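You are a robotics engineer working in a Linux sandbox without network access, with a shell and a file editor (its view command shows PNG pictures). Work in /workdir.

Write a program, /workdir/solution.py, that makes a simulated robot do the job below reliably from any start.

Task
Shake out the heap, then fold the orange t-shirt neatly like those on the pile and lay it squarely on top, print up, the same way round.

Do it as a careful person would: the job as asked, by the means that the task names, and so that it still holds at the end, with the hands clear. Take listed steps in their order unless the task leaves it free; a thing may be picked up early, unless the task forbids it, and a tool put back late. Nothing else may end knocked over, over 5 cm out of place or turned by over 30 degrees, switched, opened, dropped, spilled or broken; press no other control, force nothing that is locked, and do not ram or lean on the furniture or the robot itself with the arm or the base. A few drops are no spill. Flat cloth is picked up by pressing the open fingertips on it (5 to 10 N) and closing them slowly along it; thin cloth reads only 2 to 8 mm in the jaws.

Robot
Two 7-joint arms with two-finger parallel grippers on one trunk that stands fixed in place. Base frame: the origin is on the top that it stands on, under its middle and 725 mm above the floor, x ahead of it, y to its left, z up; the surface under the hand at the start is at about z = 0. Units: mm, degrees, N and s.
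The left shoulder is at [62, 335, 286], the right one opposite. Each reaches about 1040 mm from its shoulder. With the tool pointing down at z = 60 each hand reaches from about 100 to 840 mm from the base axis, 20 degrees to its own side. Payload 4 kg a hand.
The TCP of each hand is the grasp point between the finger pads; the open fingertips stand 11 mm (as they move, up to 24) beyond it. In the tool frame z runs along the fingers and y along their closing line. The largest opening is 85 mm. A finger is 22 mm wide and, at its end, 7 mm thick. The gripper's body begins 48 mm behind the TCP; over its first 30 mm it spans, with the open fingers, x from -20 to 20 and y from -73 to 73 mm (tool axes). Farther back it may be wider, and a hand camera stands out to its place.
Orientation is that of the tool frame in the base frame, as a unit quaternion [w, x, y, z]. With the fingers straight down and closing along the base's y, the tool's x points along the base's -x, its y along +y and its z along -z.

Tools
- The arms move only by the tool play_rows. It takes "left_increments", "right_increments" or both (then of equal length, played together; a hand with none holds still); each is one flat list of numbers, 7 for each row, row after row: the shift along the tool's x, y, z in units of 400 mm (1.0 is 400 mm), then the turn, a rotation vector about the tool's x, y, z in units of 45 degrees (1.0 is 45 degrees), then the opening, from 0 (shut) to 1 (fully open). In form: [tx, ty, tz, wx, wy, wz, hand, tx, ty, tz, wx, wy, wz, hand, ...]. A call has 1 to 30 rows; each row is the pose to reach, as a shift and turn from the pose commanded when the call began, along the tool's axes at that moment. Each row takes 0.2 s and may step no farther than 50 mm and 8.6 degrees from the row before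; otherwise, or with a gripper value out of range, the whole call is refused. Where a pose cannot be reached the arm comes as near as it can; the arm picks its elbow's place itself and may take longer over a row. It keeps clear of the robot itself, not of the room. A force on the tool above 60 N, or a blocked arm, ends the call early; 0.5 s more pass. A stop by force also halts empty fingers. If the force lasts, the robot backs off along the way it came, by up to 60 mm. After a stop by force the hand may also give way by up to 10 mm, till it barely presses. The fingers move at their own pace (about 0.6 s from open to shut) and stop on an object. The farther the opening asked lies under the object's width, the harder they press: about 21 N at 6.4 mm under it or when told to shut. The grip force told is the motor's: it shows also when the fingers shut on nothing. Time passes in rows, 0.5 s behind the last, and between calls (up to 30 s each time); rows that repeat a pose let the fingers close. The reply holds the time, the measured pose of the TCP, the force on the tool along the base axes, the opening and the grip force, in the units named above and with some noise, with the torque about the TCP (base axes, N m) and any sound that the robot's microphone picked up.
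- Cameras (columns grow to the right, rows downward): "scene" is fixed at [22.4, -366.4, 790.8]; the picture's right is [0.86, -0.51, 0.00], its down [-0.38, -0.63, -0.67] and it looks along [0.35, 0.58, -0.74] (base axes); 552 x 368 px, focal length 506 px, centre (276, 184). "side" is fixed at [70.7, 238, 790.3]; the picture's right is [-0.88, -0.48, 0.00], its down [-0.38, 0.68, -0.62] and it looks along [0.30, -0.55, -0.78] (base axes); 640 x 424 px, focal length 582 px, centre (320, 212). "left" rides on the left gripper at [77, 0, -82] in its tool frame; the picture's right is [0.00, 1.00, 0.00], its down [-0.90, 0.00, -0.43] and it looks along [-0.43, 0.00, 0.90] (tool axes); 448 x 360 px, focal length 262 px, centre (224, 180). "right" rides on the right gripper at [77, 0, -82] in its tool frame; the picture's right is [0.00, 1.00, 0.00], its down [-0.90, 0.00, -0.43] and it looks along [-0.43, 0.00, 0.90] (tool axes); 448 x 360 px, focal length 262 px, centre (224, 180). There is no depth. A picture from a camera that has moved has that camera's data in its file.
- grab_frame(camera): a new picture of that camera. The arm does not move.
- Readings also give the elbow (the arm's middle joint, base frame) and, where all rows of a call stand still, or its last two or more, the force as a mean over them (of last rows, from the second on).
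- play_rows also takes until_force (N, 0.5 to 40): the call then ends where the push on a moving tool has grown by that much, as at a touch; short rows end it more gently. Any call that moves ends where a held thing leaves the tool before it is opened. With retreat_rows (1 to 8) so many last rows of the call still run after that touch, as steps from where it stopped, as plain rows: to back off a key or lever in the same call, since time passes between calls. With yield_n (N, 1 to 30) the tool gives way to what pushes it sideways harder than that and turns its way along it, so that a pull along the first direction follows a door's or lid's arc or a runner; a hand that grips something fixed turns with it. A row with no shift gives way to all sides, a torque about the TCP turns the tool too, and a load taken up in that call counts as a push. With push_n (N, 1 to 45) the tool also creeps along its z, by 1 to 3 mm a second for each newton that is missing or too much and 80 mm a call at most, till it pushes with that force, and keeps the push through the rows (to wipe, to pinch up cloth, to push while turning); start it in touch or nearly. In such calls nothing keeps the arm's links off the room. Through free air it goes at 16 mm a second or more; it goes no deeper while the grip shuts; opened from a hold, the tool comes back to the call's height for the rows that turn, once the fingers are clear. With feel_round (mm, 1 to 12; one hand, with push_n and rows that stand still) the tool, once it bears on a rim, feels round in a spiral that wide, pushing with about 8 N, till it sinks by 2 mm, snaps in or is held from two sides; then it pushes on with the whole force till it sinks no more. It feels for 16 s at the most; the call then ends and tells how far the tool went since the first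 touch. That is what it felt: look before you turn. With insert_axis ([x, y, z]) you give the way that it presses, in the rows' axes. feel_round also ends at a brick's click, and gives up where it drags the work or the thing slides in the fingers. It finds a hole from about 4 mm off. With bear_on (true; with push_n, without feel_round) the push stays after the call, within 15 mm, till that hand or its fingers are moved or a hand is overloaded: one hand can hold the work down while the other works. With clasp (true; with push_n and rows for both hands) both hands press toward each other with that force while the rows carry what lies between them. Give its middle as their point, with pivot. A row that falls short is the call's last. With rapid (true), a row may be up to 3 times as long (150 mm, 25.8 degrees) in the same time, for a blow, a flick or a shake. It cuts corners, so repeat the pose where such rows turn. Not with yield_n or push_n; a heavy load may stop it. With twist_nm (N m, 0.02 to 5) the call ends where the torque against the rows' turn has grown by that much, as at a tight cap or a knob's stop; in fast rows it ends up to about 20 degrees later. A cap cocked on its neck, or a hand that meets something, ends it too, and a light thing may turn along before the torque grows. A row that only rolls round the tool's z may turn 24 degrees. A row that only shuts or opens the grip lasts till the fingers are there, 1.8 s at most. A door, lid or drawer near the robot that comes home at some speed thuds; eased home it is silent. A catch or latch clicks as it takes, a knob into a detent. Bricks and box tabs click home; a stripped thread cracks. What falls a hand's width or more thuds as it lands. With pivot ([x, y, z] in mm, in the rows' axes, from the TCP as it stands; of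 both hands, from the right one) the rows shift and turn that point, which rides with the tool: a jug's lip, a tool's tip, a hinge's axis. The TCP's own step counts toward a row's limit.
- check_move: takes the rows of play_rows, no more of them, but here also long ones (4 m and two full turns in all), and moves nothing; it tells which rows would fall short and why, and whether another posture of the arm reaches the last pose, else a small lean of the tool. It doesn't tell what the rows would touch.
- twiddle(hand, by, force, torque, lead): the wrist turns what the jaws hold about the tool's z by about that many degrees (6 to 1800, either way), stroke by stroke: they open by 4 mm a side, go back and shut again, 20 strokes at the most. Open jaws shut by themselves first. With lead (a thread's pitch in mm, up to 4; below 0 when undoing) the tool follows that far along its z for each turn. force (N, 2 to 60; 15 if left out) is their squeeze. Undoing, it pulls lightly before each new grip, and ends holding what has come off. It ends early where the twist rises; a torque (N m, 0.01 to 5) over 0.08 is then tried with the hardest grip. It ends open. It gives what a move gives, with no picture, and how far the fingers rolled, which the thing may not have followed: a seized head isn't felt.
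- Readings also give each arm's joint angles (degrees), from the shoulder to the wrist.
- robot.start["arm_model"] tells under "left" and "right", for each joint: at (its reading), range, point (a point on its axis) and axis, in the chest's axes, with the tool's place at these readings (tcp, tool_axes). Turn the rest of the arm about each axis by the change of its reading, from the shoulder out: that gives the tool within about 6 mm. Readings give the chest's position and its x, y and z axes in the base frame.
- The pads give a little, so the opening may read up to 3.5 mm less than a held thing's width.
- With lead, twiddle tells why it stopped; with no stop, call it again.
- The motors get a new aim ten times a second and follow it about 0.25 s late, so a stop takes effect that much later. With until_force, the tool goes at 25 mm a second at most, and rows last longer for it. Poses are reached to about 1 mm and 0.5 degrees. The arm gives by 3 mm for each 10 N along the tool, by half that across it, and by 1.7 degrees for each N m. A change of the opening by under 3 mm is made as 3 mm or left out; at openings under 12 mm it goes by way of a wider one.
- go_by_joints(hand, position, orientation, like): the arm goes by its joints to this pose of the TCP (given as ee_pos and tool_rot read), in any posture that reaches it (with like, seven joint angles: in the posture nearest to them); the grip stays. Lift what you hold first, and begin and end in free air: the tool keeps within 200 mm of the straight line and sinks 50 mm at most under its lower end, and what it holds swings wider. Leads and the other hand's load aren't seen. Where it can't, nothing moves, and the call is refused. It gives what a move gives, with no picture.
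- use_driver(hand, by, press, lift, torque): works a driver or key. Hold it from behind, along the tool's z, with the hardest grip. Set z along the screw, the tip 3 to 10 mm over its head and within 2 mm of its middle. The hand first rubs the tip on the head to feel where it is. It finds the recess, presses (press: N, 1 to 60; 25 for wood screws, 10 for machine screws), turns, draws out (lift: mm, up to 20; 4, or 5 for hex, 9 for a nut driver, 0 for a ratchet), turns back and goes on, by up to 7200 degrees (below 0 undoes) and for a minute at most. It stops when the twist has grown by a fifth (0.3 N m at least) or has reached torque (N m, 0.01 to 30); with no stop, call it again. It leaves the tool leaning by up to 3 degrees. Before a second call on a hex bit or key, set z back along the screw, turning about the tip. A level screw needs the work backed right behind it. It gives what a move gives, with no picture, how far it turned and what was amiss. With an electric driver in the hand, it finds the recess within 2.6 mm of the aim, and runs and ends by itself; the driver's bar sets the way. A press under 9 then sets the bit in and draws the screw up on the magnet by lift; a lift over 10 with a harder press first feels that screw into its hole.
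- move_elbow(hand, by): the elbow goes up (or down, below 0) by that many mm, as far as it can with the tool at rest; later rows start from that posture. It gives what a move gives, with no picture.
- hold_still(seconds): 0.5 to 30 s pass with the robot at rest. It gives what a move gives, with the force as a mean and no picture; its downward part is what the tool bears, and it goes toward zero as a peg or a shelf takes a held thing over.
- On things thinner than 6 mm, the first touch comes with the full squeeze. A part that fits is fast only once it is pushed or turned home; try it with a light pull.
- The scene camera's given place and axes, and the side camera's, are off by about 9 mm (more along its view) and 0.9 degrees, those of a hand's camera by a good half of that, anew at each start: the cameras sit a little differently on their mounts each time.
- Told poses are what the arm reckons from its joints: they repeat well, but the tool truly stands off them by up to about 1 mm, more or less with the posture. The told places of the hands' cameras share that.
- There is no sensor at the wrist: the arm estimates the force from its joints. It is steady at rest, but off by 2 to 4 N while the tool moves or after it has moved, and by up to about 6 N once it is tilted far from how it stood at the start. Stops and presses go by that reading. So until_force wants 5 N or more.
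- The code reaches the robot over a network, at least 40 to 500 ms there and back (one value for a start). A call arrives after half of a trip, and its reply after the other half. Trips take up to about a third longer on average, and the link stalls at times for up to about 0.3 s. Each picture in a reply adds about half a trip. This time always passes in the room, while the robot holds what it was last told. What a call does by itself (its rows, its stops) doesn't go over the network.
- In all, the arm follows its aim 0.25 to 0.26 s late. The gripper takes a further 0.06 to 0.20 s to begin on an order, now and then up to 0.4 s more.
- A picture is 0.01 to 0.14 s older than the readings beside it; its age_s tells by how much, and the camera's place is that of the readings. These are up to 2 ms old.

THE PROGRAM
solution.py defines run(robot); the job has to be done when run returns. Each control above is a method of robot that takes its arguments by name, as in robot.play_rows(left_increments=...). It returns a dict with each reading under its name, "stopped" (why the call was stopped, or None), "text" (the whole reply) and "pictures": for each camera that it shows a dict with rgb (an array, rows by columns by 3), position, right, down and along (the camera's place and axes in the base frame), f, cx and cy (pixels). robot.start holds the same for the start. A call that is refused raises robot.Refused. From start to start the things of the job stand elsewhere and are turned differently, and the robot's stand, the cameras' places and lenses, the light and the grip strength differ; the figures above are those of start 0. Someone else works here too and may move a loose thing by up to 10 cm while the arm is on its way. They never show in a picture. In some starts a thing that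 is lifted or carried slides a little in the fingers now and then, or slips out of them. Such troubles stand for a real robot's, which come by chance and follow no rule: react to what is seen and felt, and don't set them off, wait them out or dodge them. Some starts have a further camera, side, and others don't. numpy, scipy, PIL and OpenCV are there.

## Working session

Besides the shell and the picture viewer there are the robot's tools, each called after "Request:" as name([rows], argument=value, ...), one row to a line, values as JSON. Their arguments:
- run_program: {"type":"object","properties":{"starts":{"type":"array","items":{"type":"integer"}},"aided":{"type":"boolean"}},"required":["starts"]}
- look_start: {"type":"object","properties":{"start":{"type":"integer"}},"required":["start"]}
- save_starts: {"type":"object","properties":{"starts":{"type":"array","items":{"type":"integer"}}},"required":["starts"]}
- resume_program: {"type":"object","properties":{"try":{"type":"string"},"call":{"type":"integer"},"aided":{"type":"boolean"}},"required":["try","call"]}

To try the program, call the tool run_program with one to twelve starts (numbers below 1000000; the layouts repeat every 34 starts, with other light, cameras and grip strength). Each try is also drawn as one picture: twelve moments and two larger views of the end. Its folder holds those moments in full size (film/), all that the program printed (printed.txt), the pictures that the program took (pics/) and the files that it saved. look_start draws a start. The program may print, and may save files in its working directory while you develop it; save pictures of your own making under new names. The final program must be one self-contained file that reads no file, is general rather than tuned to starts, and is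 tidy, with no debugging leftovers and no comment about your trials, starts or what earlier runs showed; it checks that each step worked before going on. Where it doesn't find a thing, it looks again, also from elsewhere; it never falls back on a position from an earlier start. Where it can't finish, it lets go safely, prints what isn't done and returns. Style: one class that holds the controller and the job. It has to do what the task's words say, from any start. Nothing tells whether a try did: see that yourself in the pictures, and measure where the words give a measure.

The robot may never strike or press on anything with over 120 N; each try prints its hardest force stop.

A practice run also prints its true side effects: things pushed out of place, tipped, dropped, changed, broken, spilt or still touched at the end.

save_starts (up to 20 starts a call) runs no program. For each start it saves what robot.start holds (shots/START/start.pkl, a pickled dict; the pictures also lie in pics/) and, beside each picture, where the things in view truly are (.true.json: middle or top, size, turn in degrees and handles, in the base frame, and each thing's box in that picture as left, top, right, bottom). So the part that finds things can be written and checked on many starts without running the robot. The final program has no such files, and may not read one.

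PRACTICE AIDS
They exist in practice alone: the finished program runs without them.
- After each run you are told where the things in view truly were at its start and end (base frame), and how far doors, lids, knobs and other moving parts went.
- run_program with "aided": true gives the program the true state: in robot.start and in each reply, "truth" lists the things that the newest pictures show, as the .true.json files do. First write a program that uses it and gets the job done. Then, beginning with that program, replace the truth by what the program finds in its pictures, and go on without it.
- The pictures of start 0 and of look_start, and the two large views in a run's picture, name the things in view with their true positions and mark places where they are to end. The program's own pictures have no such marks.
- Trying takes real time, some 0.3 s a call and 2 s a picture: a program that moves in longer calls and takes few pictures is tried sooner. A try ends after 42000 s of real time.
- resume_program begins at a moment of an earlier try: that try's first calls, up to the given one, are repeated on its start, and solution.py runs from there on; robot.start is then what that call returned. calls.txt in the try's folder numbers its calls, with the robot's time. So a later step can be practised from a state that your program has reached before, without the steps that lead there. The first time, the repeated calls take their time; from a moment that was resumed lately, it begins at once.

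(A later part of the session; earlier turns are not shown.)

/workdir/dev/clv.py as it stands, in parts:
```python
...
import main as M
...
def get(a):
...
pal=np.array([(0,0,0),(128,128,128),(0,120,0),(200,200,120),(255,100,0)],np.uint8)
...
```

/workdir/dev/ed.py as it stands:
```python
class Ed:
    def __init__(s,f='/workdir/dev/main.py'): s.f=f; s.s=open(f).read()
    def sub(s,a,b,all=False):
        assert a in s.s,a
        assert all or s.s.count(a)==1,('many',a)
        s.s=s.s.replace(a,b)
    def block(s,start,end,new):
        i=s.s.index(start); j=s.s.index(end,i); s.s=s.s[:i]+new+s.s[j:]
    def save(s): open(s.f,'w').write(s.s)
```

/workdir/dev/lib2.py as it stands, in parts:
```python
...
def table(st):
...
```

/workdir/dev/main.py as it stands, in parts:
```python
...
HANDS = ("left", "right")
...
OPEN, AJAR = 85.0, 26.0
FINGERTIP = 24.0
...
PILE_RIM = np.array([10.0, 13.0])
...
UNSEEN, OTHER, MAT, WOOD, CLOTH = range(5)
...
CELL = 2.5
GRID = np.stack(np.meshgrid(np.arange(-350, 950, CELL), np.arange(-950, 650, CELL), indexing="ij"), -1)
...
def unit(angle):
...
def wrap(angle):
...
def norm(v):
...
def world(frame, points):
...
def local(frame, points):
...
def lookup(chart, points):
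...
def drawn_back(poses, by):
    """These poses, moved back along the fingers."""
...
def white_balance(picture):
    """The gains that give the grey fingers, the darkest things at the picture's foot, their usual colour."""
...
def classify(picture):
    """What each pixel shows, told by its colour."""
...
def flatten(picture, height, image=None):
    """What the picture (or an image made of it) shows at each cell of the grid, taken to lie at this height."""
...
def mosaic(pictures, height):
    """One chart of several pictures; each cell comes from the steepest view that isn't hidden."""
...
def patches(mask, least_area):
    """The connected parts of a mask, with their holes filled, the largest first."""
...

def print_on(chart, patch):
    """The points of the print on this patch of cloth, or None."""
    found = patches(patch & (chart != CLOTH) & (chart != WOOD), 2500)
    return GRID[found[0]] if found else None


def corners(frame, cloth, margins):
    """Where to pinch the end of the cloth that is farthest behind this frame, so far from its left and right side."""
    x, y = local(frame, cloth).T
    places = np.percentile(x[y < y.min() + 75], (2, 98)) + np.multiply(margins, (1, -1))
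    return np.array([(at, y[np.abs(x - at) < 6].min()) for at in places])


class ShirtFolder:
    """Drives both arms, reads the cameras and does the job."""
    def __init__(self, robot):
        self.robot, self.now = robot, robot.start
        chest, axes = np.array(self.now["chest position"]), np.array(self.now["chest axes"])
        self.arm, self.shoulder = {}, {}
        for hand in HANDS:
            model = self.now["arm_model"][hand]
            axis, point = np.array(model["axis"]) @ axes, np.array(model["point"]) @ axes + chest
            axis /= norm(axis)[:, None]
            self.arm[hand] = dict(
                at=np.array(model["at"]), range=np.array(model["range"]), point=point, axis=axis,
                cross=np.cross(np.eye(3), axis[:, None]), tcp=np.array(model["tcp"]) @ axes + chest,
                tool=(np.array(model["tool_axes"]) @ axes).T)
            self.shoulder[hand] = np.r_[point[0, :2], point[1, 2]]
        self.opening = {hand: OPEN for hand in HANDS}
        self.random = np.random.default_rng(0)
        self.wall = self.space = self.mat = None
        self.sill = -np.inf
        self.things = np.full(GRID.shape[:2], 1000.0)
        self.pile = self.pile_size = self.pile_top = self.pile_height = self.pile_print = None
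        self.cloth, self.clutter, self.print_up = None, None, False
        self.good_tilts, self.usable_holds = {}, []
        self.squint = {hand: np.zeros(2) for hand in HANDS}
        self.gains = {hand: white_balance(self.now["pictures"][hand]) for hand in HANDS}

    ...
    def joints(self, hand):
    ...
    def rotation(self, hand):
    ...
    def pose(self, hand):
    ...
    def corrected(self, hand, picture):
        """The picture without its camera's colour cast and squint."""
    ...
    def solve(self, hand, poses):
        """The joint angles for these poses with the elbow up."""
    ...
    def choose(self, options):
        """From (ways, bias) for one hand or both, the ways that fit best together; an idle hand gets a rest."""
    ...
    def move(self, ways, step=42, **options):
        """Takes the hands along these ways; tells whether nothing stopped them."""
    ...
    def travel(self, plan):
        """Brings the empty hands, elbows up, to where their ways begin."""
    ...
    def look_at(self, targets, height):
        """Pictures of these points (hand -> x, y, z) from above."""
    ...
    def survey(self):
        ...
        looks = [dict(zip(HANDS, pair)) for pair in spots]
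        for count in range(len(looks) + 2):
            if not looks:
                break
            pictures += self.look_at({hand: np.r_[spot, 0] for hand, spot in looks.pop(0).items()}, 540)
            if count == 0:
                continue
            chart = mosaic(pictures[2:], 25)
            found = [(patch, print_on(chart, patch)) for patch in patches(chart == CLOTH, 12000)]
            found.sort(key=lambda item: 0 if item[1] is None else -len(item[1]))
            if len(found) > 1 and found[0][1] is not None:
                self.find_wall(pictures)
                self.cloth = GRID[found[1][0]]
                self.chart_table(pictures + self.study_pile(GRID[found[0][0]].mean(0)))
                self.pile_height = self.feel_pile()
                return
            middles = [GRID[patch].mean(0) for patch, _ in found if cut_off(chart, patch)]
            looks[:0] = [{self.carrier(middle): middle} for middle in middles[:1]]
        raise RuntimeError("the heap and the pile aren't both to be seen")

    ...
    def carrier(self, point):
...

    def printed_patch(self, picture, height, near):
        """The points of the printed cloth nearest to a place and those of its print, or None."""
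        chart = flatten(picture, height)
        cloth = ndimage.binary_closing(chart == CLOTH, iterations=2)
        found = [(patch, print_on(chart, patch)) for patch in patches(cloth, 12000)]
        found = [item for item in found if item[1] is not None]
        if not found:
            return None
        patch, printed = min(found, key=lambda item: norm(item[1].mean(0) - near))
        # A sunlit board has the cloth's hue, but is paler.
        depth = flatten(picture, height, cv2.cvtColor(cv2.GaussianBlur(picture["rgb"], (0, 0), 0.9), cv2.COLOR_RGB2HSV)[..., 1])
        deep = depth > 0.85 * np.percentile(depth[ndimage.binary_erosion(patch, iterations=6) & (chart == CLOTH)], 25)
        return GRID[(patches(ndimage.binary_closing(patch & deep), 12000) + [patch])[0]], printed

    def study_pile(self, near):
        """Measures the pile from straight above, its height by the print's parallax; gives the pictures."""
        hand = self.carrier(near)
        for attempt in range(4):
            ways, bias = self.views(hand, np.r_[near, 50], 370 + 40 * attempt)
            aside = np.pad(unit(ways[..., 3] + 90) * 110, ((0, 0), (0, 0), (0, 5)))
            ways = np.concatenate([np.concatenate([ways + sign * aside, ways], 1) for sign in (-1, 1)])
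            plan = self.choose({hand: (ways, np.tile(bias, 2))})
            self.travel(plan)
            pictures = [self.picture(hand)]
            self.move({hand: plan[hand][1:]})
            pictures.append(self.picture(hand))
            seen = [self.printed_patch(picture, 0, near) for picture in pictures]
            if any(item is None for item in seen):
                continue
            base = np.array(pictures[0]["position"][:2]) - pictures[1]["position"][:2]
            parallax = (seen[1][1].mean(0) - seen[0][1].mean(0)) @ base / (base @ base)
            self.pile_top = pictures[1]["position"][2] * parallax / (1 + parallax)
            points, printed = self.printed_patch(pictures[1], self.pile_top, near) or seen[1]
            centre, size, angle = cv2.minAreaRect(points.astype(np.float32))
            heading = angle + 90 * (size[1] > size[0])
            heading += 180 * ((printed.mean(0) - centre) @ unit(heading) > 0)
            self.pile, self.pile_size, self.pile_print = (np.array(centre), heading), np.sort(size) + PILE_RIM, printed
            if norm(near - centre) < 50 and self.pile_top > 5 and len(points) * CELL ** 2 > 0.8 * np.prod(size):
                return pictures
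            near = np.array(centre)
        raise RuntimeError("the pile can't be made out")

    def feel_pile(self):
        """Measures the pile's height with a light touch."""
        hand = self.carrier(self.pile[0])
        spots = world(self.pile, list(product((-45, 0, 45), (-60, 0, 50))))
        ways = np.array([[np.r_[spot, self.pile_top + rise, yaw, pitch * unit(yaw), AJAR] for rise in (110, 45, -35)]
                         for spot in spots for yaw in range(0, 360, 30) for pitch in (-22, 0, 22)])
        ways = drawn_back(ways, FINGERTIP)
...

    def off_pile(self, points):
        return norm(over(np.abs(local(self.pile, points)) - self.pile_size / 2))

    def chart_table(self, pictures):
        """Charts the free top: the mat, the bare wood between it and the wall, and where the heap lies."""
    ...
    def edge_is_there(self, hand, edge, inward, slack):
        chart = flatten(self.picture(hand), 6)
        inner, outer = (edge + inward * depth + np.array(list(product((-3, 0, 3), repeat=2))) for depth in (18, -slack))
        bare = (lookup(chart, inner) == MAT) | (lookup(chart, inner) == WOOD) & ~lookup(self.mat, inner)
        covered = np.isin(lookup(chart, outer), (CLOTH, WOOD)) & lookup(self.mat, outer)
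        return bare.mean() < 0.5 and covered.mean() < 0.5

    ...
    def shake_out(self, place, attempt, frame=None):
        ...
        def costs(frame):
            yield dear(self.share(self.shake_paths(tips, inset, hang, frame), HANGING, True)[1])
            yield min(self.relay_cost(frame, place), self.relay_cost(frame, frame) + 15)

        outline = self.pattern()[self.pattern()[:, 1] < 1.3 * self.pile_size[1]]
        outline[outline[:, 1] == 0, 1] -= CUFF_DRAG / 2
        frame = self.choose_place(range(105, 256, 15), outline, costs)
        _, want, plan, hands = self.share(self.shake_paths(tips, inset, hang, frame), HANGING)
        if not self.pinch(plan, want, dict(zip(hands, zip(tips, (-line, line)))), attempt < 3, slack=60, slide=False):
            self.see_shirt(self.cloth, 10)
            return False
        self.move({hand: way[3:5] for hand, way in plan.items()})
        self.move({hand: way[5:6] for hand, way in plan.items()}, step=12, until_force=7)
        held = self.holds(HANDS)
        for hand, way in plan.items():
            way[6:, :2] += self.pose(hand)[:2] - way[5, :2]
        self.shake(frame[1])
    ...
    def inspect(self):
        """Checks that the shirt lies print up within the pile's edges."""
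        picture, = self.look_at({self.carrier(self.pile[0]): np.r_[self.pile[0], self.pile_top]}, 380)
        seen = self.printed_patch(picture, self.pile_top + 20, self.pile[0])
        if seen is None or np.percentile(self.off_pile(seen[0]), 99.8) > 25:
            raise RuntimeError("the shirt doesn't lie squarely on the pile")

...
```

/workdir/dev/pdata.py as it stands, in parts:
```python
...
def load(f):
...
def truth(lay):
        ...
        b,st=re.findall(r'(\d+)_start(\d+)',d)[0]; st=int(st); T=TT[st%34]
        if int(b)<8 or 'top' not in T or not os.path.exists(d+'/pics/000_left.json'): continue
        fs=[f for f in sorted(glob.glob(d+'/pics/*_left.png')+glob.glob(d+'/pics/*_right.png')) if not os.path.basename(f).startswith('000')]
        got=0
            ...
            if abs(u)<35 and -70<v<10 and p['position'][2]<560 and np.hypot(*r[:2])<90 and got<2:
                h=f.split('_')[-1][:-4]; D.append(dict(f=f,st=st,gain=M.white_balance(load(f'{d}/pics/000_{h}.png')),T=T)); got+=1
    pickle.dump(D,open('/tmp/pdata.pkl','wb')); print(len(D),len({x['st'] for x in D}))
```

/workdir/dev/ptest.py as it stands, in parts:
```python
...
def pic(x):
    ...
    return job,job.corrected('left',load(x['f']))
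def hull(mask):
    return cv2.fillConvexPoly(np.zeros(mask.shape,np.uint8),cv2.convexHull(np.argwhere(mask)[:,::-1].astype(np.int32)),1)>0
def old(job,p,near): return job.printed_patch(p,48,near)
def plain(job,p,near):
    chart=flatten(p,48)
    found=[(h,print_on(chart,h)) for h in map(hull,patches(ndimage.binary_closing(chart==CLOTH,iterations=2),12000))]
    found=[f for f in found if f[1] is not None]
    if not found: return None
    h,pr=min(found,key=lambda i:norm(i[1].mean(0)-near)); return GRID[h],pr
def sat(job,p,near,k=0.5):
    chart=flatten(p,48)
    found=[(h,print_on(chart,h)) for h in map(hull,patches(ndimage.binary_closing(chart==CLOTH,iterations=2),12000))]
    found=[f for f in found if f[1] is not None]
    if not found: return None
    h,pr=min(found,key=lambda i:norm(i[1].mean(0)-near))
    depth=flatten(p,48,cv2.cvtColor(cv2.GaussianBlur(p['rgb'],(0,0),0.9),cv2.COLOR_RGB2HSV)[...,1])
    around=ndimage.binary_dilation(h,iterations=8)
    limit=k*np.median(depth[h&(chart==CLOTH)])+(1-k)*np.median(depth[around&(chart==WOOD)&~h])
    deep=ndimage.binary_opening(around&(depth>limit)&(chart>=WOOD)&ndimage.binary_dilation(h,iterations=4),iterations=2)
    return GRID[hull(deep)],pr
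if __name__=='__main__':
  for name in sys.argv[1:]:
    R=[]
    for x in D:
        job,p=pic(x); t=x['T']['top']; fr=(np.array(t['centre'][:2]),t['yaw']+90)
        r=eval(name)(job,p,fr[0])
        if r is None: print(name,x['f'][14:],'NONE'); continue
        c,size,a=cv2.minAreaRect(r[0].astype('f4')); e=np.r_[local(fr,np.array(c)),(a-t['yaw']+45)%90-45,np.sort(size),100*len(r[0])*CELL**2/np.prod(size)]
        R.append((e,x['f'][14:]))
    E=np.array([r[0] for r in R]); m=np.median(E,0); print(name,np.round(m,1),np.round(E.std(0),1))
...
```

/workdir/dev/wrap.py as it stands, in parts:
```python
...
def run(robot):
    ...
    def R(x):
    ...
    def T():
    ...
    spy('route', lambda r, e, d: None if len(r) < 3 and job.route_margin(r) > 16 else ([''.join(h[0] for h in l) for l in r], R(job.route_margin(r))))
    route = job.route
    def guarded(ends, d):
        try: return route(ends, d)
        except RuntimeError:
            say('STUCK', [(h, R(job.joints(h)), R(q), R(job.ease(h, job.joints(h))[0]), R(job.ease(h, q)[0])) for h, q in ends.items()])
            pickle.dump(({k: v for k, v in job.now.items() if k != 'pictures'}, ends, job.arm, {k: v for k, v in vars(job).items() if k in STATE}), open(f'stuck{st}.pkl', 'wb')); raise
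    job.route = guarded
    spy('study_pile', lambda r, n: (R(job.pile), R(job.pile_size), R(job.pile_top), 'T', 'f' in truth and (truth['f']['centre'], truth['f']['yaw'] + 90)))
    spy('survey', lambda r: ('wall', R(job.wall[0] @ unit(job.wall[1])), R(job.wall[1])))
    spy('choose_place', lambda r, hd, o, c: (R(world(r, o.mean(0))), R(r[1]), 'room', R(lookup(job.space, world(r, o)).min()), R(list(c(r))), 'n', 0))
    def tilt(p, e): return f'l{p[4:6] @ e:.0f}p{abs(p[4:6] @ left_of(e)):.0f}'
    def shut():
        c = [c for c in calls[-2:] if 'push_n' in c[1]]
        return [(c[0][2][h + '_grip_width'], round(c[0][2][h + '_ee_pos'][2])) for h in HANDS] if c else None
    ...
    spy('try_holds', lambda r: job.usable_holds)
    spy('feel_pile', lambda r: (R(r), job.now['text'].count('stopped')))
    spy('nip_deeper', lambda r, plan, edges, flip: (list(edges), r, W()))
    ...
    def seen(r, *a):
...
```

View /tmp/a.jpg

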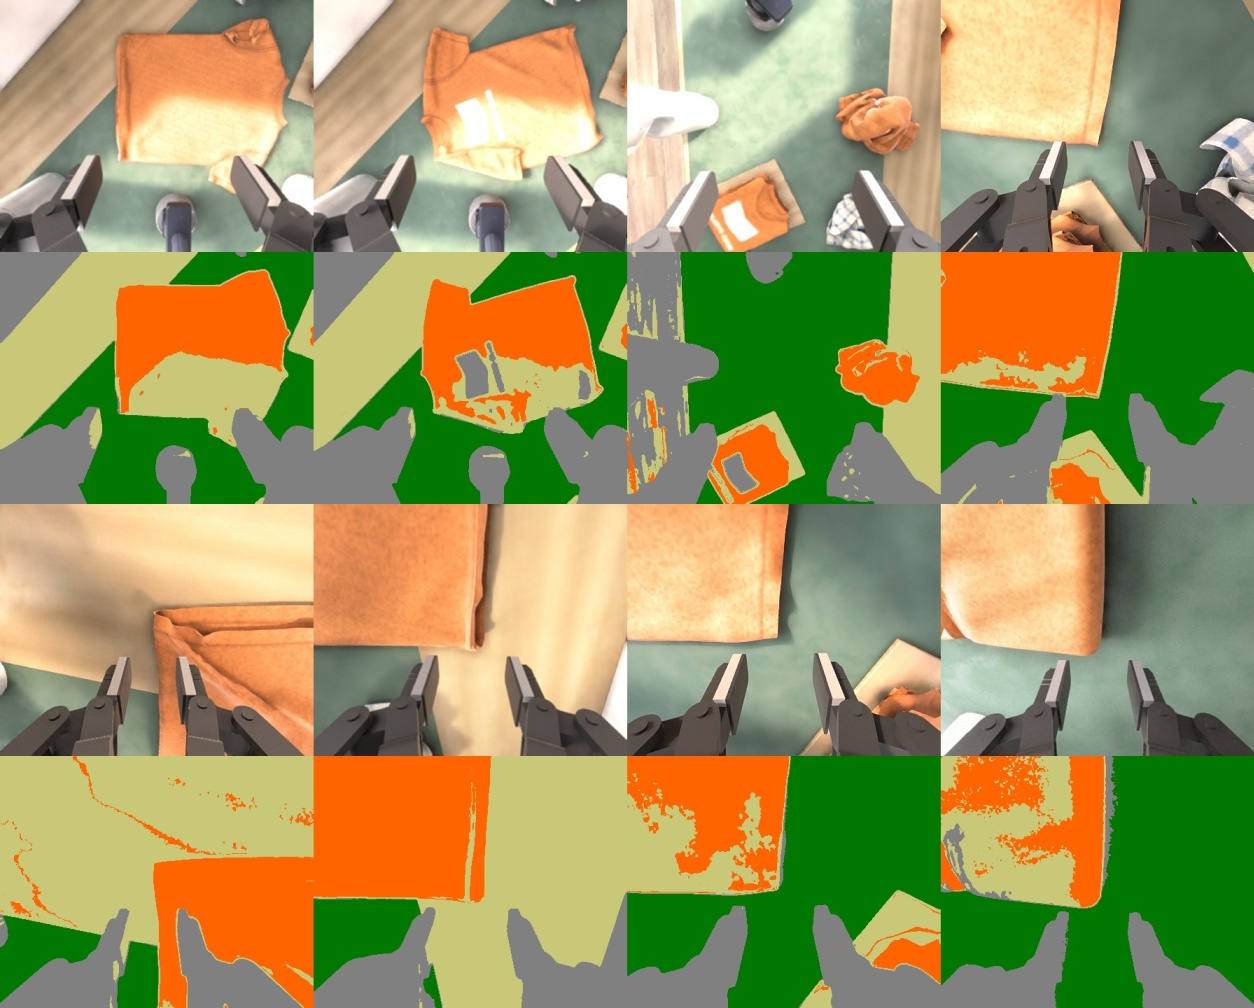

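```bash
cd /workdir; grep -h -A1 "edge_is_there" runs/019_start{172,181}/log.txt runs/016_start{136,157}/log.txt | grep -v "^--" | cut -c1-170; python3 - <<'E'
import sys,cv2,numpy as np,re
sys.path.insert(0,'dev')
from clv import *
ims=[]
for r in ('019:172','019:181','016:136','016:157'):
    L=open('runs/%s_start%s/log.txt'%tuple(r.split(':'))).read().split('\n')
    i=[k for k,l in enumerate(L) if 'edge_is_there' in l][0]
    n=int(re.search(r'#(\d+)',[l for l in L[:i] if 'see_shirt' in l][-1])[1])
    e=np.array([list(map(float,m)) for m in re.findall(r"'[lr]': \(\[(-?\d+), (-?\d+)\]",L[i+1])]); inw=(e[1]-e[0])/M.norm(e[1]-e[0])
    p=get(f'{r}:{n+1}'); im=p['rgb'].copy(); c=pal[M.classify(p)]
    for d in (18,0,-60):
        q=np.r_[e[0]+inw*d,6]-p['position']; w=q@p['along']; uv=(int(q@p['right']/w*p['f']+p['cx']),int(q@p['down']/w*p['f']+p['cy']))
        for a in (im,c): cv2.circle(a,uv,4,(0,0,255),-1)
    ims.append(np.vstack([im,c]))
cv2.imwrite('/tmp/a.jpg',cv2.resize(np.hstack(ims)[...,::-1],None,fx=.7,fy=.7))
E
```

```text
[ 600  92.5] edge_is_there left NO
[ 605  94.8] pinch (False, 'want', 0, None, {'l': ([222, 12], 'l16p1', 13), 'r': ([466, 2], 'l-10p1', 11)}, 22)
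[ 662 109.8] edge_is_there left NO
[ 686 112.0] pinch (False, 'want', 0, None, {'l': ([222, 10], 'l16p1', 12), 'r': ([469, 1], 'l-13p1', 10)}, 28)
[ 760 130.5] edge_is_there left NO
[ 774 132.7] pinch (False, 'want', 0, None, {'l': ([222, 10], 'l13p1', 11), 'r': ([469, 2], 'l-10p1', 13)}, 36)
[ 618  85.1] edge_is_there left NO
[ 627  87.5] pinch (False, 'want', 0, None, {'l': ([313, -32], 'l-3p0', 17), 'r': ([553, 21], 'l0p0', 19)}, 20)
[ 308  79.6] edge_is_there left NO
[ 321  81.2] pinch (False, 'want', 0, None, {'l': ([195, 11], 'l15p1', 30), 'r': ([444, 8], 'l-9p1', 10)}, 21)
[ 790 140.4] edge_is_there left NO
[ 794 142.0] pinch (False, 'want', 0, None, {'l': ([191, -288], 'l8p1', 26), 'r': ([369, -463], 'l-8p1', 28)}, 33)
[ 989 186.8] edge_is_there left NO
[ 994 188.4] pinch (False, 'want', 0, None, {'l': ([194, -289], 'l7p0', 27), 'r': ([368, -465], 'l-4p0', 28)}, 41)
```

View /tmp/a.jpg

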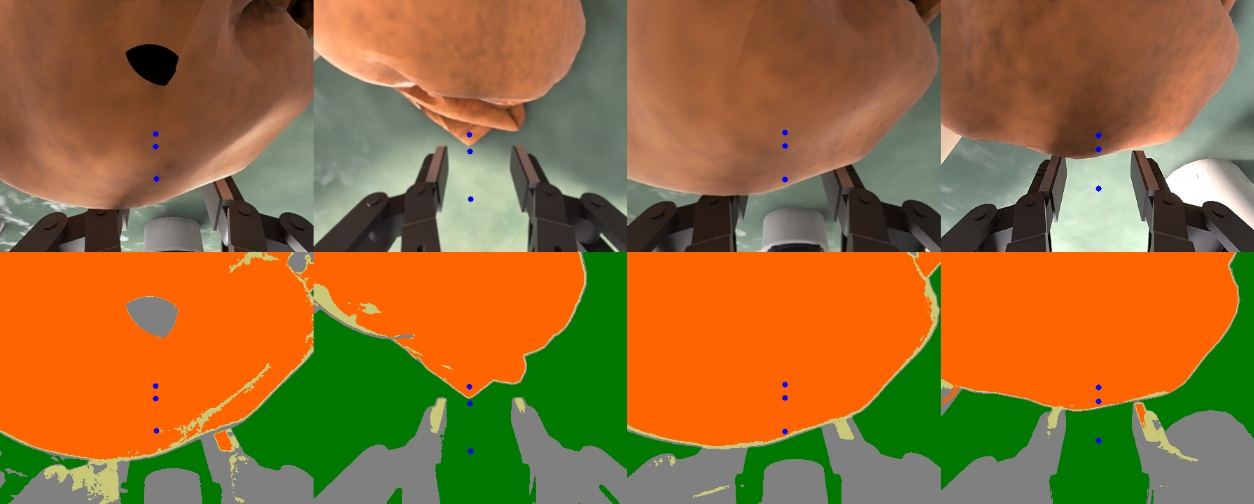

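```bash
cd /workdir; cat dev/hold.py; cat dev/mock2.py; cat dev/allmock.sh; cat dev/variants0.py; cat dev/build.sh
```

```text
# how feasible is each hold at the pile alone (packet at a handy place): hold.py layouts
import sys,os,time; sys.path.insert(0,'/workdir/dev')
from mock2 import *
import main as M
from why import why
for st in map(int,sys.argv[1:]):
    j=M.ShirtFolder(Mock2(st)); j.survey(); out=[]
    for ang,mg in eval(os.environ.get('H','[(0,(12,12)),(0,(45,12)),(180,(12,12)),(180,(12,45))]')):
        end=(j.pile[0]+[250,300],j.pile[1]-ang); grips=np.array([(-87+mg[0],4),(87-mg[1],4)])
        paths=[p[-5:] for p in j.carry_paths(end,grips,218,34,ang)]
        for p in paths: p[0,6]=0
        c,w,plan,h=j.share(paths,M.CARRYING); out.append(f'{ang}{mg}={w:.0f}'+(' '+why(j,plan) if w>8 and os.environ.get('WHY') else ''))
    print(st,j.pile[0].round(),round(j.pile[1]),' | '.join(out),flush=True)
# kinematic mock with drawn pictures and a toy shirt
import sys,os,pickle,json,glob,importlib.util; sys.path.insert(0,'/workdir/dev')
from mock import *
from main import GRID,CELL,world,local,PATTERN,unit as U,bearing,norm
def load(path):
    sp=importlib.util.spec_from_file_location('sol',path); m=importlib.util.module_from_spec(sp); sp.loader.exec_module(m); return m
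PILES={21:((-20,-600),0),23:((-60,-500),0)}
if os.path.exists('/workdir/dev/piles.json'): PILES.update({int(k):v for k,v in json.load(open('/workdir/dev/piles.json')).items()})
def DUSTER(s):
    d=[x for x in s.start['truth'] if 'duster' in x['name']]
    if not d: return None
    c=np.array(d[0]['corners'])[:,:2]; r=np.array([[542.6,-365.8],[619.2,-267.1],[512.1,-119.],[449.1,-143.2]])
    F=lambda q:(q.mean(0),bearing(np.linalg.svd(q-q.mean(0))[2][0]*np.sign(np.linalg.svd(q-q.mean(0))[2][0][1])))
    return world(F(c),local(F(r),np.array([(560,-340),(622,-290),(627,-252),(572,-175),(517,-135),(485,-137),(487,-260),(537,-340)],float)))
class Mock2(Mock):
    mock=0
    def __init__(s,st):
        super().__init__(st); s.a,s.n,s.tt,s.wd,s.re=table(st); T=s.start['truth']
        p=[x for x in T if x['name'].startswith('folded') and x['centre'][2]>28]
        s.pile=(np.array(p[0]['centre'][:2]),p[0]['yaw']+90) if p else (np.array(PILES[st%34][0],float),PILES[st%34][1])
        h=[x for x in T if x['name'].startswith('orange')][0]; c=np.array(h['centre'][:2]); ax=bearing(np.array(h['own_corners'][2][:2])-c)
        s.shirt=[world((c,ax),[(0,132),(30,110),(85,30),(80,-50),(25,-95),(5,-120),(-20,-90),(-85,-40),(-80,40),(-25,105)])]; s.duster=DUSTER(s); s.book=None; s.stage=0; s.held={}; s.z=8
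    def tips(s): 
        out={}
        for h in HANDS: p,R,_,_=s.arm[h].fk(s.q[h]); out[h]=p+24*R[:,2]
        return out
    def play_rows(s,**k):
        if k.get('until_force')==6:
            n=[a for a in k if 'increments' in a][0]; k[n]=k[n][:7*14]; r=super().play_rows(**k); r['stopped']='touch'; return r
        before=s.tips(); w0=dict(s.w); r=super().play_rows(**k); now=s.tips()
        if len(s.held)==2 and now['left'][2]>300: s.high=(now['left']+now['right'])[:2]/2
        for h in HANDS:
            if w0[h]>1 and s.w[h]<1: s.held[h]=now[h][:2]
        if s.held and all(s.w[h]>1 for h in s.held):
            rel={h:before[h][:2] for h in s.held}; s.stage+=1; box=lambda x0,x1,y0,y1:[(x0,y0),(x1,y0),(x1,y1),(x0,y1)]
            if s.stage<=2:
                hd=bearing(rel['left']-rel['right'])+90; mid=(rel['left']+rel['right'])/2
                if (U(hd)@(s.high-mid)>0)!=(s.stage==2): hd+=180
                if s.stage==1: s.f=(mid-U(hd)*345,hd); s.shirt=[world(s.f,box(-160,160,80,350)),world(s.f,[(-230,345),(230,345),(160,290),(-160,290)])]; s.book=world(s.f,box(-55,55,300,345))
                else: s.f=(mid-U(hd)*26,hd); H=np.r_[PATTERN[:-1]*[189,229],[(30,420),(0,418)]]; s.shirt=[world(s.f,np.r_[H,H[::-1]*[-1,1]])]; s.book=None
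            elif s.stage<=4:
                P=local(s.f,s.shirt[0]); side=np.sign(local(s.f,next(iter(s.held.values())))[0]); P[:,0]=side*np.minimum(side*P[:,0],95); s.shirt=[world(s.f,P)]
            elif s.stage==5: P=local(s.f,s.shirt[0]); P[:,1]=np.maximum(P[:,1],200) if local(s.f,next(iter(s.held.values())))[1]<200 else np.minimum(P[:,1],200); s.shirt=[world(s.f,P)]; s.z=18
            else: s.shirt=[]
            s.held={}
        return r
    def grab_frame(s,camera):
        p,R,_,_=s.arm[camera].fk(s.q[camera]); pic=dict(position=p+R@[77,0,-82],right=R@[0,1,0],down=R@[-.903,0,-.43],along=R@[-.43,0,.903],f=262,cx=224,cy=180)
        im=np.full((360,448,3),(215,212,210),np.uint8)
        u,v=np.meshgrid((np.arange(448)-223.5)/262,(np.arange(360)-179.5)/262); ray=pic['along']+u[...,None]*pic['right']+v[...,None]*pic['down']; ok=ray[...,2]<-.02; ray=ray[...,:2]/np.minimum(ray[...,2:],-.02); XY={}
        def poly(P,z,col):
            if z not in XY: XY[z]=(pic['position'][:2]+ray*(z-pic['position'][2])).astype('f4')
            o=P.min(0)-4; m=np.zeros(((P.max(0)-o+4)/2).astype(int)[::-1],'u1'); cv2.fillPoly(m,[np.round((P-o)*4).astype(np.int32)],1,shift=3)
            im[(cv2.remap(m,((XY[z]-o)/2).astype('f4'),None,cv2.INTER_NEAREST)>0)&ok]=col
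        TB=lambda d0,d1,v0,v1:np.array([s.n*(s.wd-d)+s.tt*(s.re+v) for d,v in ((d0,v0),(d0,v1),(d1,v1),(d1,v0))]); box=lambda x0,x1,y0,y1:[(x0,y0),(x1,y0),(x1,y1),(x0,y1)]
        poly(TB(0,800,0,1600),0,(190,155,105)); poly(TB(200,790,10,1590),0,(95,125,100)); s.duster is None or poly(s.duster,10,(190,190,200))
        for c,r in (((60,330),55),((60,-330),55),((-15,0),60)): poly(np.array(c)+r*U(np.arange(0,360,30)),0,(220,220,220))
        poly(world(s.pile,box(-110,110,-130,140)),6,(190,155,105))
        for P in s.shirt: poly(P,s.z,(215,120,55))
        if s.book is not None: poly(s.book,s.z,(240,240,240))
        poly(world(s.pile,box(-89,89,-108,108)),48,(215,120,55)); poly(world(s.pile,box(-55,55,-58,8)),48,(240,240,240))
        F=np.array([(0,300),(85,240),(105,215),(135,215),(135,270),(90,330),(90,360),(0,360)]); cv2.fillPoly(im,[F],(50,50,50)); cv2.fillPoly(im,[F*[-1,1]+[448,0]],(50,50,50))
        pic['rgb']=im; pic['cx']+=(4 if camera=='left' else -2); pic['cy']+=(-3 if camera=='left' else 5); r=s.reply(); r['pictures']={camera:pic}; return r
if __name__=='__main__':
    os.makedirs('/tmp/m',exist_ok=True); os.chdir('/tmp/m')
    for st in map(int,sys.argv[1:]): load('/workdir/solution.py').run(Mock2(st))
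#!/bin/bash
# runs the mock on the given layouts (default all), two at a time
mkdir -p /tmp/m; L=${@:-$(seq 0 33)}
echo $L | tr ' ' '\n' | OMP_NUM_THREADS=1 OPENBLAS_NUM_THREADS=1 xargs -P2 -I{} sh -c 'python3 /workdir/dev/mock2.py {} > /tmp/m/{}.log 2>&1'
for s in $L; do echo -n "$s: "; grep -E "choose_place|pinch|why|Not done|Error|route|False, " /tmp/m/$s.log | sed -E "s/^\[[^]]*\] //; s/pinch \(True, 'want', ([0-9]+).*/w\1/; s/choose_place \((.*), 'n', .*/(\1)/; s/'//g; s/, /,/g; s/route \((.*)\)/R\1/" | tr '\n' ' '; tail -1 /tmp/m/$s.log | cut -c1-12; done
def extra(job, say, spy, truth, R, T):
    if hasattr(type(job.robot), 'mock'):
        from why import why
        p = job.pinch
        def pinch(plan, want, *a, **k):
            if want > 6: say('why', why(job, plan))
            return p(plan, want, *a, **k)
        job.pinch = pinch
if os.environ.get('V'): VARIANTS['all'] = eval('dict(' + os.environ['V'] + ')')
#!/bin/bash
cd /workdir; cat dev/main.py dev/wrap.py dev/variants.py > solution.py
```

```bash
cd /workdir; python3 - <<'E'
import sys; sys.path.insert(0,'dev')
from ed import Ed
e=Ed('dev/main.py')
e.block('def print_on(','def corners(','''def hull(mask):
    rim = cv2.convexHull(np.argwhere(mask)[:, ::-1].astype(np.int32))
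    return cv2.fillConvexPoly(np.zeros(mask.shape, np.uint8), rim, 1) > 0


def print_on(chart, patch):
    """The points of the print, a white spot well within this patch of cloth, or None."""
    depth = CELL * ndimage.distance_transform_edt(patch)
    spots = [GRID[spot] for spot in patches(patch & (chart == OTHER), 2500)]
    return next((spot for spot in spots if lookup(depth, spot.mean(0)) > 45), None)


def printed_patch(picture, height, near):
    """The points of the printed cloth nearest to a place and those of its print, or None."""
    chart = flatten(picture, height)
    found = [(patch, print_on(chart, patch)) for patch in map(hull, patches(ndimage.binary_closing(chart == CLOTH, iterations=2), 12000))]
    found = [item for item in found if item[1] is not None]
    if not found:
        return None
    patch, printed = min(found, key=lambda item: norm(item[1].mean(0) - near))
    # In sunlight the cloth and the board under it come to look alike, but the board stays the paler.
    depth = flatten(picture, height, cv2.cvtColor(cv2.GaussianBlur(picture["rgb"], (0, 0), 0.9), cv2.COLOR_RGB2HSV)[..., 1])
    board = ndimage.binary_dilation(patch, iterations=8) & ~patch & (chart == WOOD)
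    deep = depth > (np.median(depth[patch & (chart == CLOTH)]) + np.median(np.r_[depth[board], 0])) / 2
    deep = ndimage.binary_opening(deep & (chart >= WOOD) & ndimage.binary_dilation(patch, iterations=4), iterations=2)
    return GRID[hull(deep)], printed


''')
e.block('    def printed_patch(self','    def off_pile(','''    def study_pile(self, near):
        """Measures the pile's place and size from straight above; gives the picture."""
        for attempt in range(4):
            picture, = self.look_at({self.carrier(near): np.r_[near, self.pile_height]}, 370 + 40 * attempt)
            seen = printed_patch(picture, self.pile_height, near)
            if seen is None:
                continue
            points, printed = seen
            centre, size, angle = cv2.minAreaRect(points.astype(np.float32))
            heading = angle + 90 * (size[1] > size[0])
            heading += 180 * ((printed.mean(0) - centre) @ unit(heading) > 0)
            if norm(near - centre) < 50 and len(points) * CELL ** 2 > 0.88 * np.prod(size):
                self.pile, self.pile_size, self.pile_print = (np.array(centre), heading), np.sort(size) + PILE_RIM, printed
                return picture
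            near = np.array(centre)
        raise RuntimeError("the pile can't be made out")

    def feel_pile(self):
        """Measures the pile's height with a light touch."""
        hand = self.carrier(self.pile[0])
        spots = world(self.pile, list(product((-45, 0, 45), (-60, 0, 50))))
        ways = np.array([[np.r_[spot, height, yaw, pitch * unit(yaw), AJAR] for height in (160, 100, 12)]
                         for spot in spots for yaw in range(0, 360, 30) for pitch in (-22, 0, 22)])
        ways = drawn_back(ways, FINGERTIP)
        effort = np.abs(self.solve(hand, ways[:, 0]) - self.joints(hand)).max(1)
        plan = self.choose({hand: (ways, 0.03 * effort + 0.2 * norm(ways[:, 0, 4:6]) + 0.02 * norm(ways[:, 0, :2] - self.pile[0]))})
        self.travel(plan)
        self.move({hand: plan[hand][1:2]})
        if self.move({hand: plan[hand][2:]}, step=3, until_force=6):
            raise RuntimeError("the pile isn't where it was seen")
        self.pile_height = drawn_back(self.pose(hand), -FINGERTIP)[2] + 2 - 11 * abs(self.rotation(hand).as_matrix()[2, 0])
        self.move({hand: plan[hand][:1]})

''')
e.sub('''            found = [(patch, print_on(chart, patch)) for patch in patches(chart == CLOTH, 12000)]''','''            found = [(patch, print_on(chart, hull(patch))) for patch in patches(chart == CLOTH, 12000)]''')
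e.sub('''                self.chart_table(pictures + self.study_pile(GRID[found[0][0]].mean(0)))
                self.pile_height = self.feel_pile()
                return''','''                self.chart_table(pictures + [self.study_pile(GRID[found[0][0]].mean(0))])
                self.feel_pile()
                self.study_pile(self.pile[0])
                return''')
e.sub('''        self.pile = self.pile_size = self.pile_top = self.pile_height = self.pile_print = None
''','''        self.pile = self.pile_size = self.pile_print = None
        self.pile_height = 50.0
''')
e.sub('''        covered = np.isin(lookup(chart, outer), (CLOTH, WOOD)) & lookup(self.mat, outer)
        return bare.mean() < 0.5 and covered.mean() < 0.5''','''        covered = np.isin(lookup(chart, outer), (CLOTH, WOOD)) & lookup(self.mat, outer)
        return bare.mean() < 0.5 and (not slack or covered.mean() < 0.5)''')
e.sub("attempt < 3, slack=60, slide=False)","attempt < 3, slack=0, slide=False)")
e.sub('''        picture, = self.look_at({self.carrier(self.pile[0]): np.r_[self.pile[0], self.pile_top]}, 380)
        seen = self.printed_patch(picture, self.pile_top + 20, self.pile[0])''','''        picture, = self.look_at({self.carrier(self.pile[0]): np.r_[self.pile[0], self.pile_height]}, 380)
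        seen = printed_patch(picture, self.pile_height + 15, self.pile[0])''')
e.save()
e=Ed('dev/wrap.py'); e.sub("R(job.pile_top)","R(job.pile_height)"); e.sub("lambda r: (R(r), job.now['text'].count('stopped'))","lambda r: R(job.pile_height)"); e.save()
E
cat > /tmp/t.py <<'E'
import sys; sys.path.insert(0,'/workdir/dev')
from ptest import *
import glob,re,os
from pdata import truth
A=[]
for x in D:
    job,p=pic(x); t=x['T']['top']; fr=(np.array(t['centre'][:2]),t['yaw']+90); r=printed_patch(p,48,fr[0])
    if r is None: print('none',x['f']); continue
    c,size,a=cv2.minAreaRect(r[0].astype('f4'))
    A.append(np.r_[np.sort(size),len(r[0])*CELL**2/np.prod(size)*100,len(r[1])*CELL**2,local((np.array(c),fr[1]),r[1].mean(0))])
np.set_printoptions(suppress=True); print(np.percentile(A,(0,5,50,95,100),axis=0).round(1))
# survey: which patch is taken for the pile
for d in sorted(glob.glob('/workdir/runs/01[2-9]_start*')):
    st=int(d.split('start')[1]); T=truth(st%34)
    if 'top' not in T or not os.path.exists(d+'/pics/000_left.json'): continue
    job=M.ShirtFolder.__new__(M.ShirtFolder); job.squint={h:np.zeros(2) for h in HANDS}; job.gains={h:white_balance(load(f'{d}/pics/000_{h}.png')) for h in HANDS}
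    fs=[f for f in sorted(glob.glob(d+'/pics/*_left.png')+glob.glob(d+'/pics/*_right.png')) if not os.path.basename(f).startswith('000')][:4]
    chart=mosaic([job.corrected(f.split('_')[-1][:-4],load(f)) for f in fs],25)
    found=[(patch,print_on(chart,hull(patch))) for patch in patches(chart==CLOTH,12000)]
    print(st,[(int(norm(GRID[p].mean(0)-T['top']['centre'][:2])),0 if q is None else len(q)) for p,q in found],end='; ')
E
python3 /tmp/t.py
```

```text
none /workdir/runs/015_start12/pics/128_right.png
[[ 170.   206.    91.  5025.    -4.5  -29.5]
 [ 173.2  208.5   92.7 5237.8   -3.1  -27.6]
 [ 178.5  215.    94.9 5709.4   -1.4  -25.6]
 [ 182.6  223.2   97.3 6104.7   -0.1  -24.3]
 [ 186.7  225.8   97.5 6287.5    0.3  -23.9]]
10 [(7, 745), (430, 0)]; 12 [(4, 792), (430, 0)]; 17 [(2, 889), (436, 0)]; 26 [(9, 832), (422, 0)]; 27 [(4, 918), (376, 0)]; 30 [(2, 778), (376, 0)]; 31 [(11, 874), (399, 0)]; 33 [(10, 920), (395, 0)]; 4 [(9, 825), (383, 0)]; 6 [(15, 897), (374, 0)]; 8 [(7, 835), (405, 0)]; 9 [(457, 0), (27, 765)]; 10 [(7, 730), (430, 0)]; 12 [(4, 799), (430, 0)]; 13 [(9, 870), (398, 0)]; 17 [(2, 893), (436, 0)]; 26 [(8, 816), (422, 0)]; 27 [(4, 919), (377, 0)]; 30 [(2, 792), (376, 0)]; 31 [(11, 878), (399, 0)]; 33 [(11, 861), (389, 0)]; 4 [(9, 844), (383, 0)]; 6 [(17, 874), (373, 0)]; 8 [(8, 851), (405, 0)]; 11 [(7, 944), (461, 0)]; 12 [(4, 758), (431, 0)]; 16 [(3, 897), (482, 0)]; 18 [(6, 907), (365, 0)]; 2 [(8, 784), (418, 0)]; 20 [(1, 929), (449, 0)]; 24 [(6, 753), (410, 0)]; 25 [(5, 744), (453, 0)]; 28 [(3, 911), (455, 0)]; 29 [(6, 774), (477, 0)]; 33 [(11, 912), (390, 0)]; 8 [(7, 852), (405, 0)]; 136 [(10, 875), (424, 0)]; 137 [(10, 827), (375, 0)]; 138 [(3, 884), (425, 0)]; 139 [(6, 789), (364, 0)]; 141 [(2, 803), (313, 0)]; 143 [(8, 620), (350, 0)]; 151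 [(7, 867), (396, 0)]; 158 [(5, 835), (356, 0)]; 161 [(10, 904), (451, 0)]; 168 [(11, 755), (414, 0)]; 170 [(3, 808), (422, 0)]; 171 [(1, 880), (378, 0)]; 172 [(5, 694), (427, 0)]; 173 [(370, 0), (11, 834)]; 174 [(13, 874), (389, 0)]; 176 [(370, 0), (45, 0)]; 181 [(7, 728), (462, 0)]; 182 [(8, 882), (424, 0)]; 183 [(9, 863), (400, 0)]; 185 [(8, 981), (380, 0)]; 195 [(6, 813), (455, 0)]; 202 [(410, 0), (4, 965)]; 
```

```bash
cd /workdir; RES=1.1 python3 dev/fin.py /tmp/b.jpg 016 136 141 151 158 168 143; RES=1.1 python3 dev/fin.py /tmp/c.jpg 019 171 170 172 182 185 173;  python3 -c "
import cv2,numpy as np
cv2.imwrite('/tmp/a.jpg',np.vstack([cv2.imread('/tmp/b.jpg'),cv2.imread('/tmp/c.jpg')]))"; for s in 136 141 151 158 168 143; do head -1 runs/016_start$s/log.txt; done; grep -n "^HEM_WIDTH\|^CARRY_INSET\|^HALF_INSET" dev/main_016.py runs/016_start136/solution.py
```

```text
[   0   0.0] 136 None
[   0   0.0] 141 {'HEM_WIDTH': 0.95, 'SHOULDER_WIDTH': 0.93}
[   0   0.0] 151 None
[   0   0.0] 158 {'HEM_WIDTH': 0.9, 'SHOULDER_WIDTH': 0.94}
[   0   0.0] 168 None
[   0   0.0] 143 None
dev/main_016.py:52:HEM_WIDTH, SHOULDER_WIDTH = 0.92, 0.92
dev/main_016.py:53:HALF_INSET, HALF_TIP, LONGER = 28, 6, 6
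dev/main_016.py:55:CARRY_INSET, CARRY_TIP, CARRY_DRAG, CARRY_LANDING, CARRY_TAUT, CARRY_IN = 30, 10, 55, 16, 3, 4
runs/016_start136/solution.py:52:HEM_WIDTH, SHOULDER_WIDTH = 0.92, 0.92
runs/016_start136/solution.py:53:HALF_INSET, HALF_TIP, LONGER = 28, 6, 6
runs/016_start136/solution.py:55:CARRY_INSET, CARRY_TIP, CARRY_DRAG, CARRY_LANDING, CARRY_TAUT, CARRY_IN = 30, 10, 55, 16, 3, 4
```

View /tmp/a.jpg

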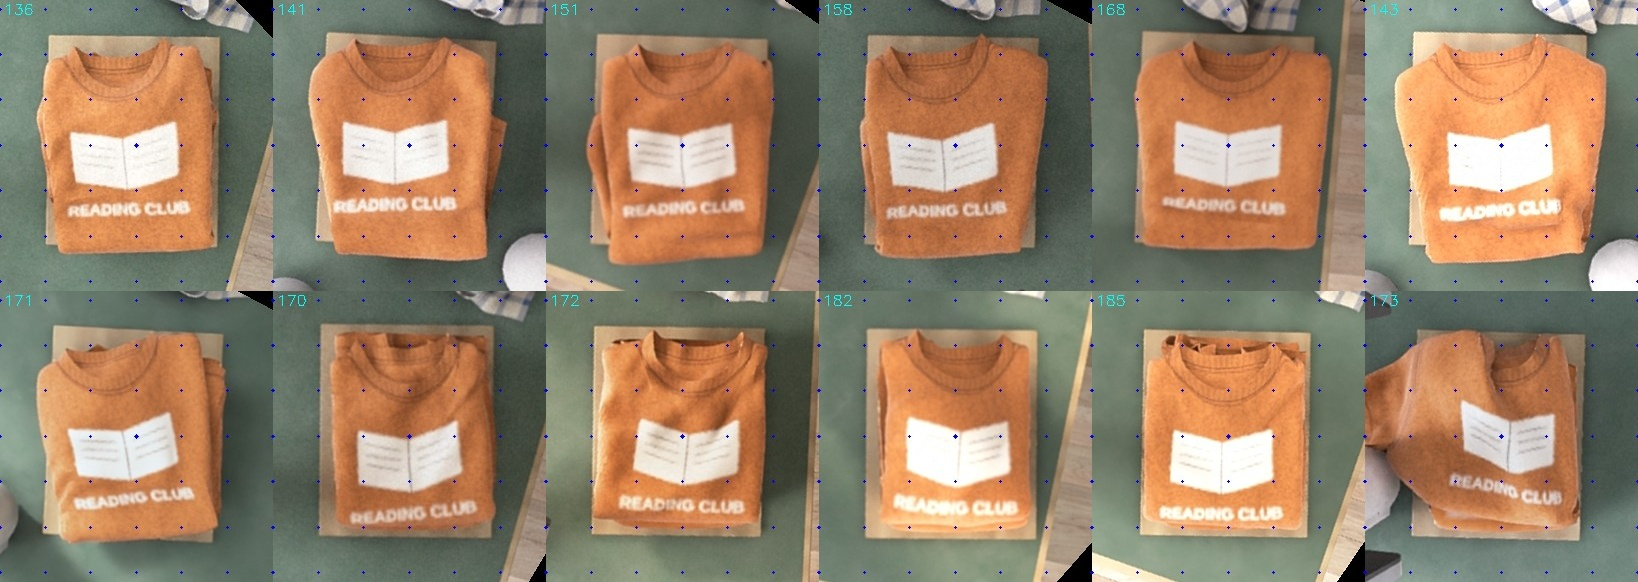

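```bash
cd /workdir; python3 - <<'E'
import sys,glob,os
sys.path.insert(0,'dev')
fs=[f for f in sorted(glob.glob('runs/015_start12/pics/*_left.png')+glob.glob('runs/015_start12/pics/*_right.png')) if not os.path.basename(f).startswith('000')]
k=[i for i,f in enumerate(fs) if '128_right' in f][0]+1
os.system(f'python3 dev/clv.py /tmp/a.jpg 015:12:{k} 019:176:3 019:176:4')
E
```

```text
(no output)
```

View /tmp/a.jpg

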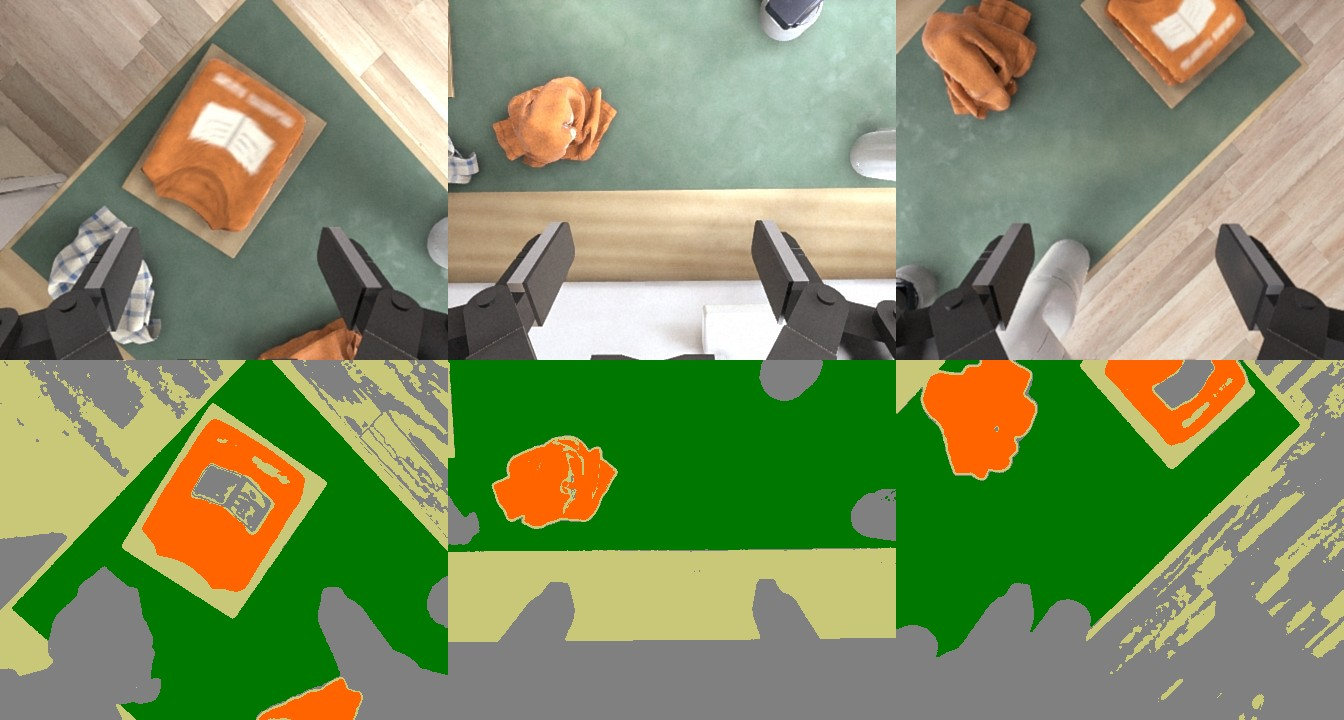

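```bash
cd /workdir; cat > /tmp/t.py <<'E'
import sys; sys.path.insert(0,'/workdir/dev')
from ptest import *
import glob,re,os
from mock import table
def warm(p):
    L=cv2.cvtColor(cv2.GaussianBlur(p['rgb'].astype('f4')/255,(0,0),0.9),cv2.COLOR_RGB2Lab); return np.dstack([np.hypot(L[...,1],L[...,2])/(L[...,0]+16),L[...,0],L[...,2]])
A=[]
for x in D:
    job,p=pic(x); t=x['T']['top']; fr=(np.array(t['centre'][:2]),t['yaw']+90); w=flatten(p,48,warm(p)); l=local(fr,GRID)
    m=(np.abs(l[...,0])<35)&(np.abs(l[...,1]+25)<12); A.append((np.round(np.percentile(w[m],60,axis=0),2).tolist(),x['st']))
print(sorted(A)[::-1][:10])
B=[]
for d in sorted(glob.glob('/workdir/runs/01[2-9]_start*')):
    st=int(d.split('start')[1])
    if not os.path.exists(d+'/pics/000_left.json'): continue
    job=M.ShirtFolder.__new__(M.ShirtFolder); job.squint={h:np.zeros(2) for h in HANDS}; job.gains={h:white_balance(load(f'{d}/pics/000_{h}.png')) for h in HANDS}
    a,n,tt,wd,re_=table(st%34); dist=wd-GRID@n; al=GRID@tt-re_
    fs=[f for f in sorted(glob.glob(d+'/pics/*_left.png')+glob.glob(d+'/pics/*_right.png'))][:6]
    for f in fs:
        p=job.corrected(f.split('_')[-1][:-4],load(f)); w=flatten(p,0,warm(p)); c=flatten(p,0)
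        m=(dist>15)&(dist<60)&(al>20)&(c==WOOD)
        if m.sum()>800: B.append((np.round(np.percentile(w[m],10,axis=0),2).tolist(),st))
print(len(B),sorted(B)[:14])
E
python3 /tmp/t.py | sed 's/000000[0-9]*//g; s/999999[0-9]*//g'
```

```text
[([0.07, 92.83999633789062, 8.010000228881836], 172), ([0.07, 91.91999816894531, 8.1899995803833], 172), ([0.07, 96.81999969482422, 7.800000190734863], 12), ([0.07, 95.68000030517578, 6.090000152587891], 30), ([0.07, 94.2300033569336, 7.0], 29), ([0.07, 92.8499984741211, 7.420000076293945], 0), ([0.07, 84.19999694824219, 6.360000133514404], 170), ([0.05, 96.08999633789062, 6.449999809265137], 170), ([0.05, 93.8499984741211, 6.78000020980835], 176), ([0.05, 93.1500015258789, 6.46999979019165], 32)]
237 [([0.2, 42.119998931884766, 12.0600004196167], 157), ([0.20, 44.59000015258789, 13.4399995803833], 171), ([0.20, 46.709999084472656, 13.699999809265137], 157), ([0.21, 41.880001068115234, 13.270000457763672], 13), ([0.21, 43.93000030517578, 13.329999923706055], 157), ([0.21, 44.060001373291016, 13.880000114440918], 171), ([0.23, 24.43000030517578, 10.180000305175781], 171), ([0.23, 36.25, 12.279999732971191], 151), ([0.23, 38.470001220703125, 12.800000190734863], 17), ([0.23, 38.470001220703125, 12.800000190734863], 17), ([0.23, 46.75, 14.850000381469727], 151), ([0.23, 47.2400016784668, 15.229999542236328], 139), ([0.23, 47.33000183105469, 15.4399995803833], 158), ([0.23, 48.27000045776367, 15.75], 158)]
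```

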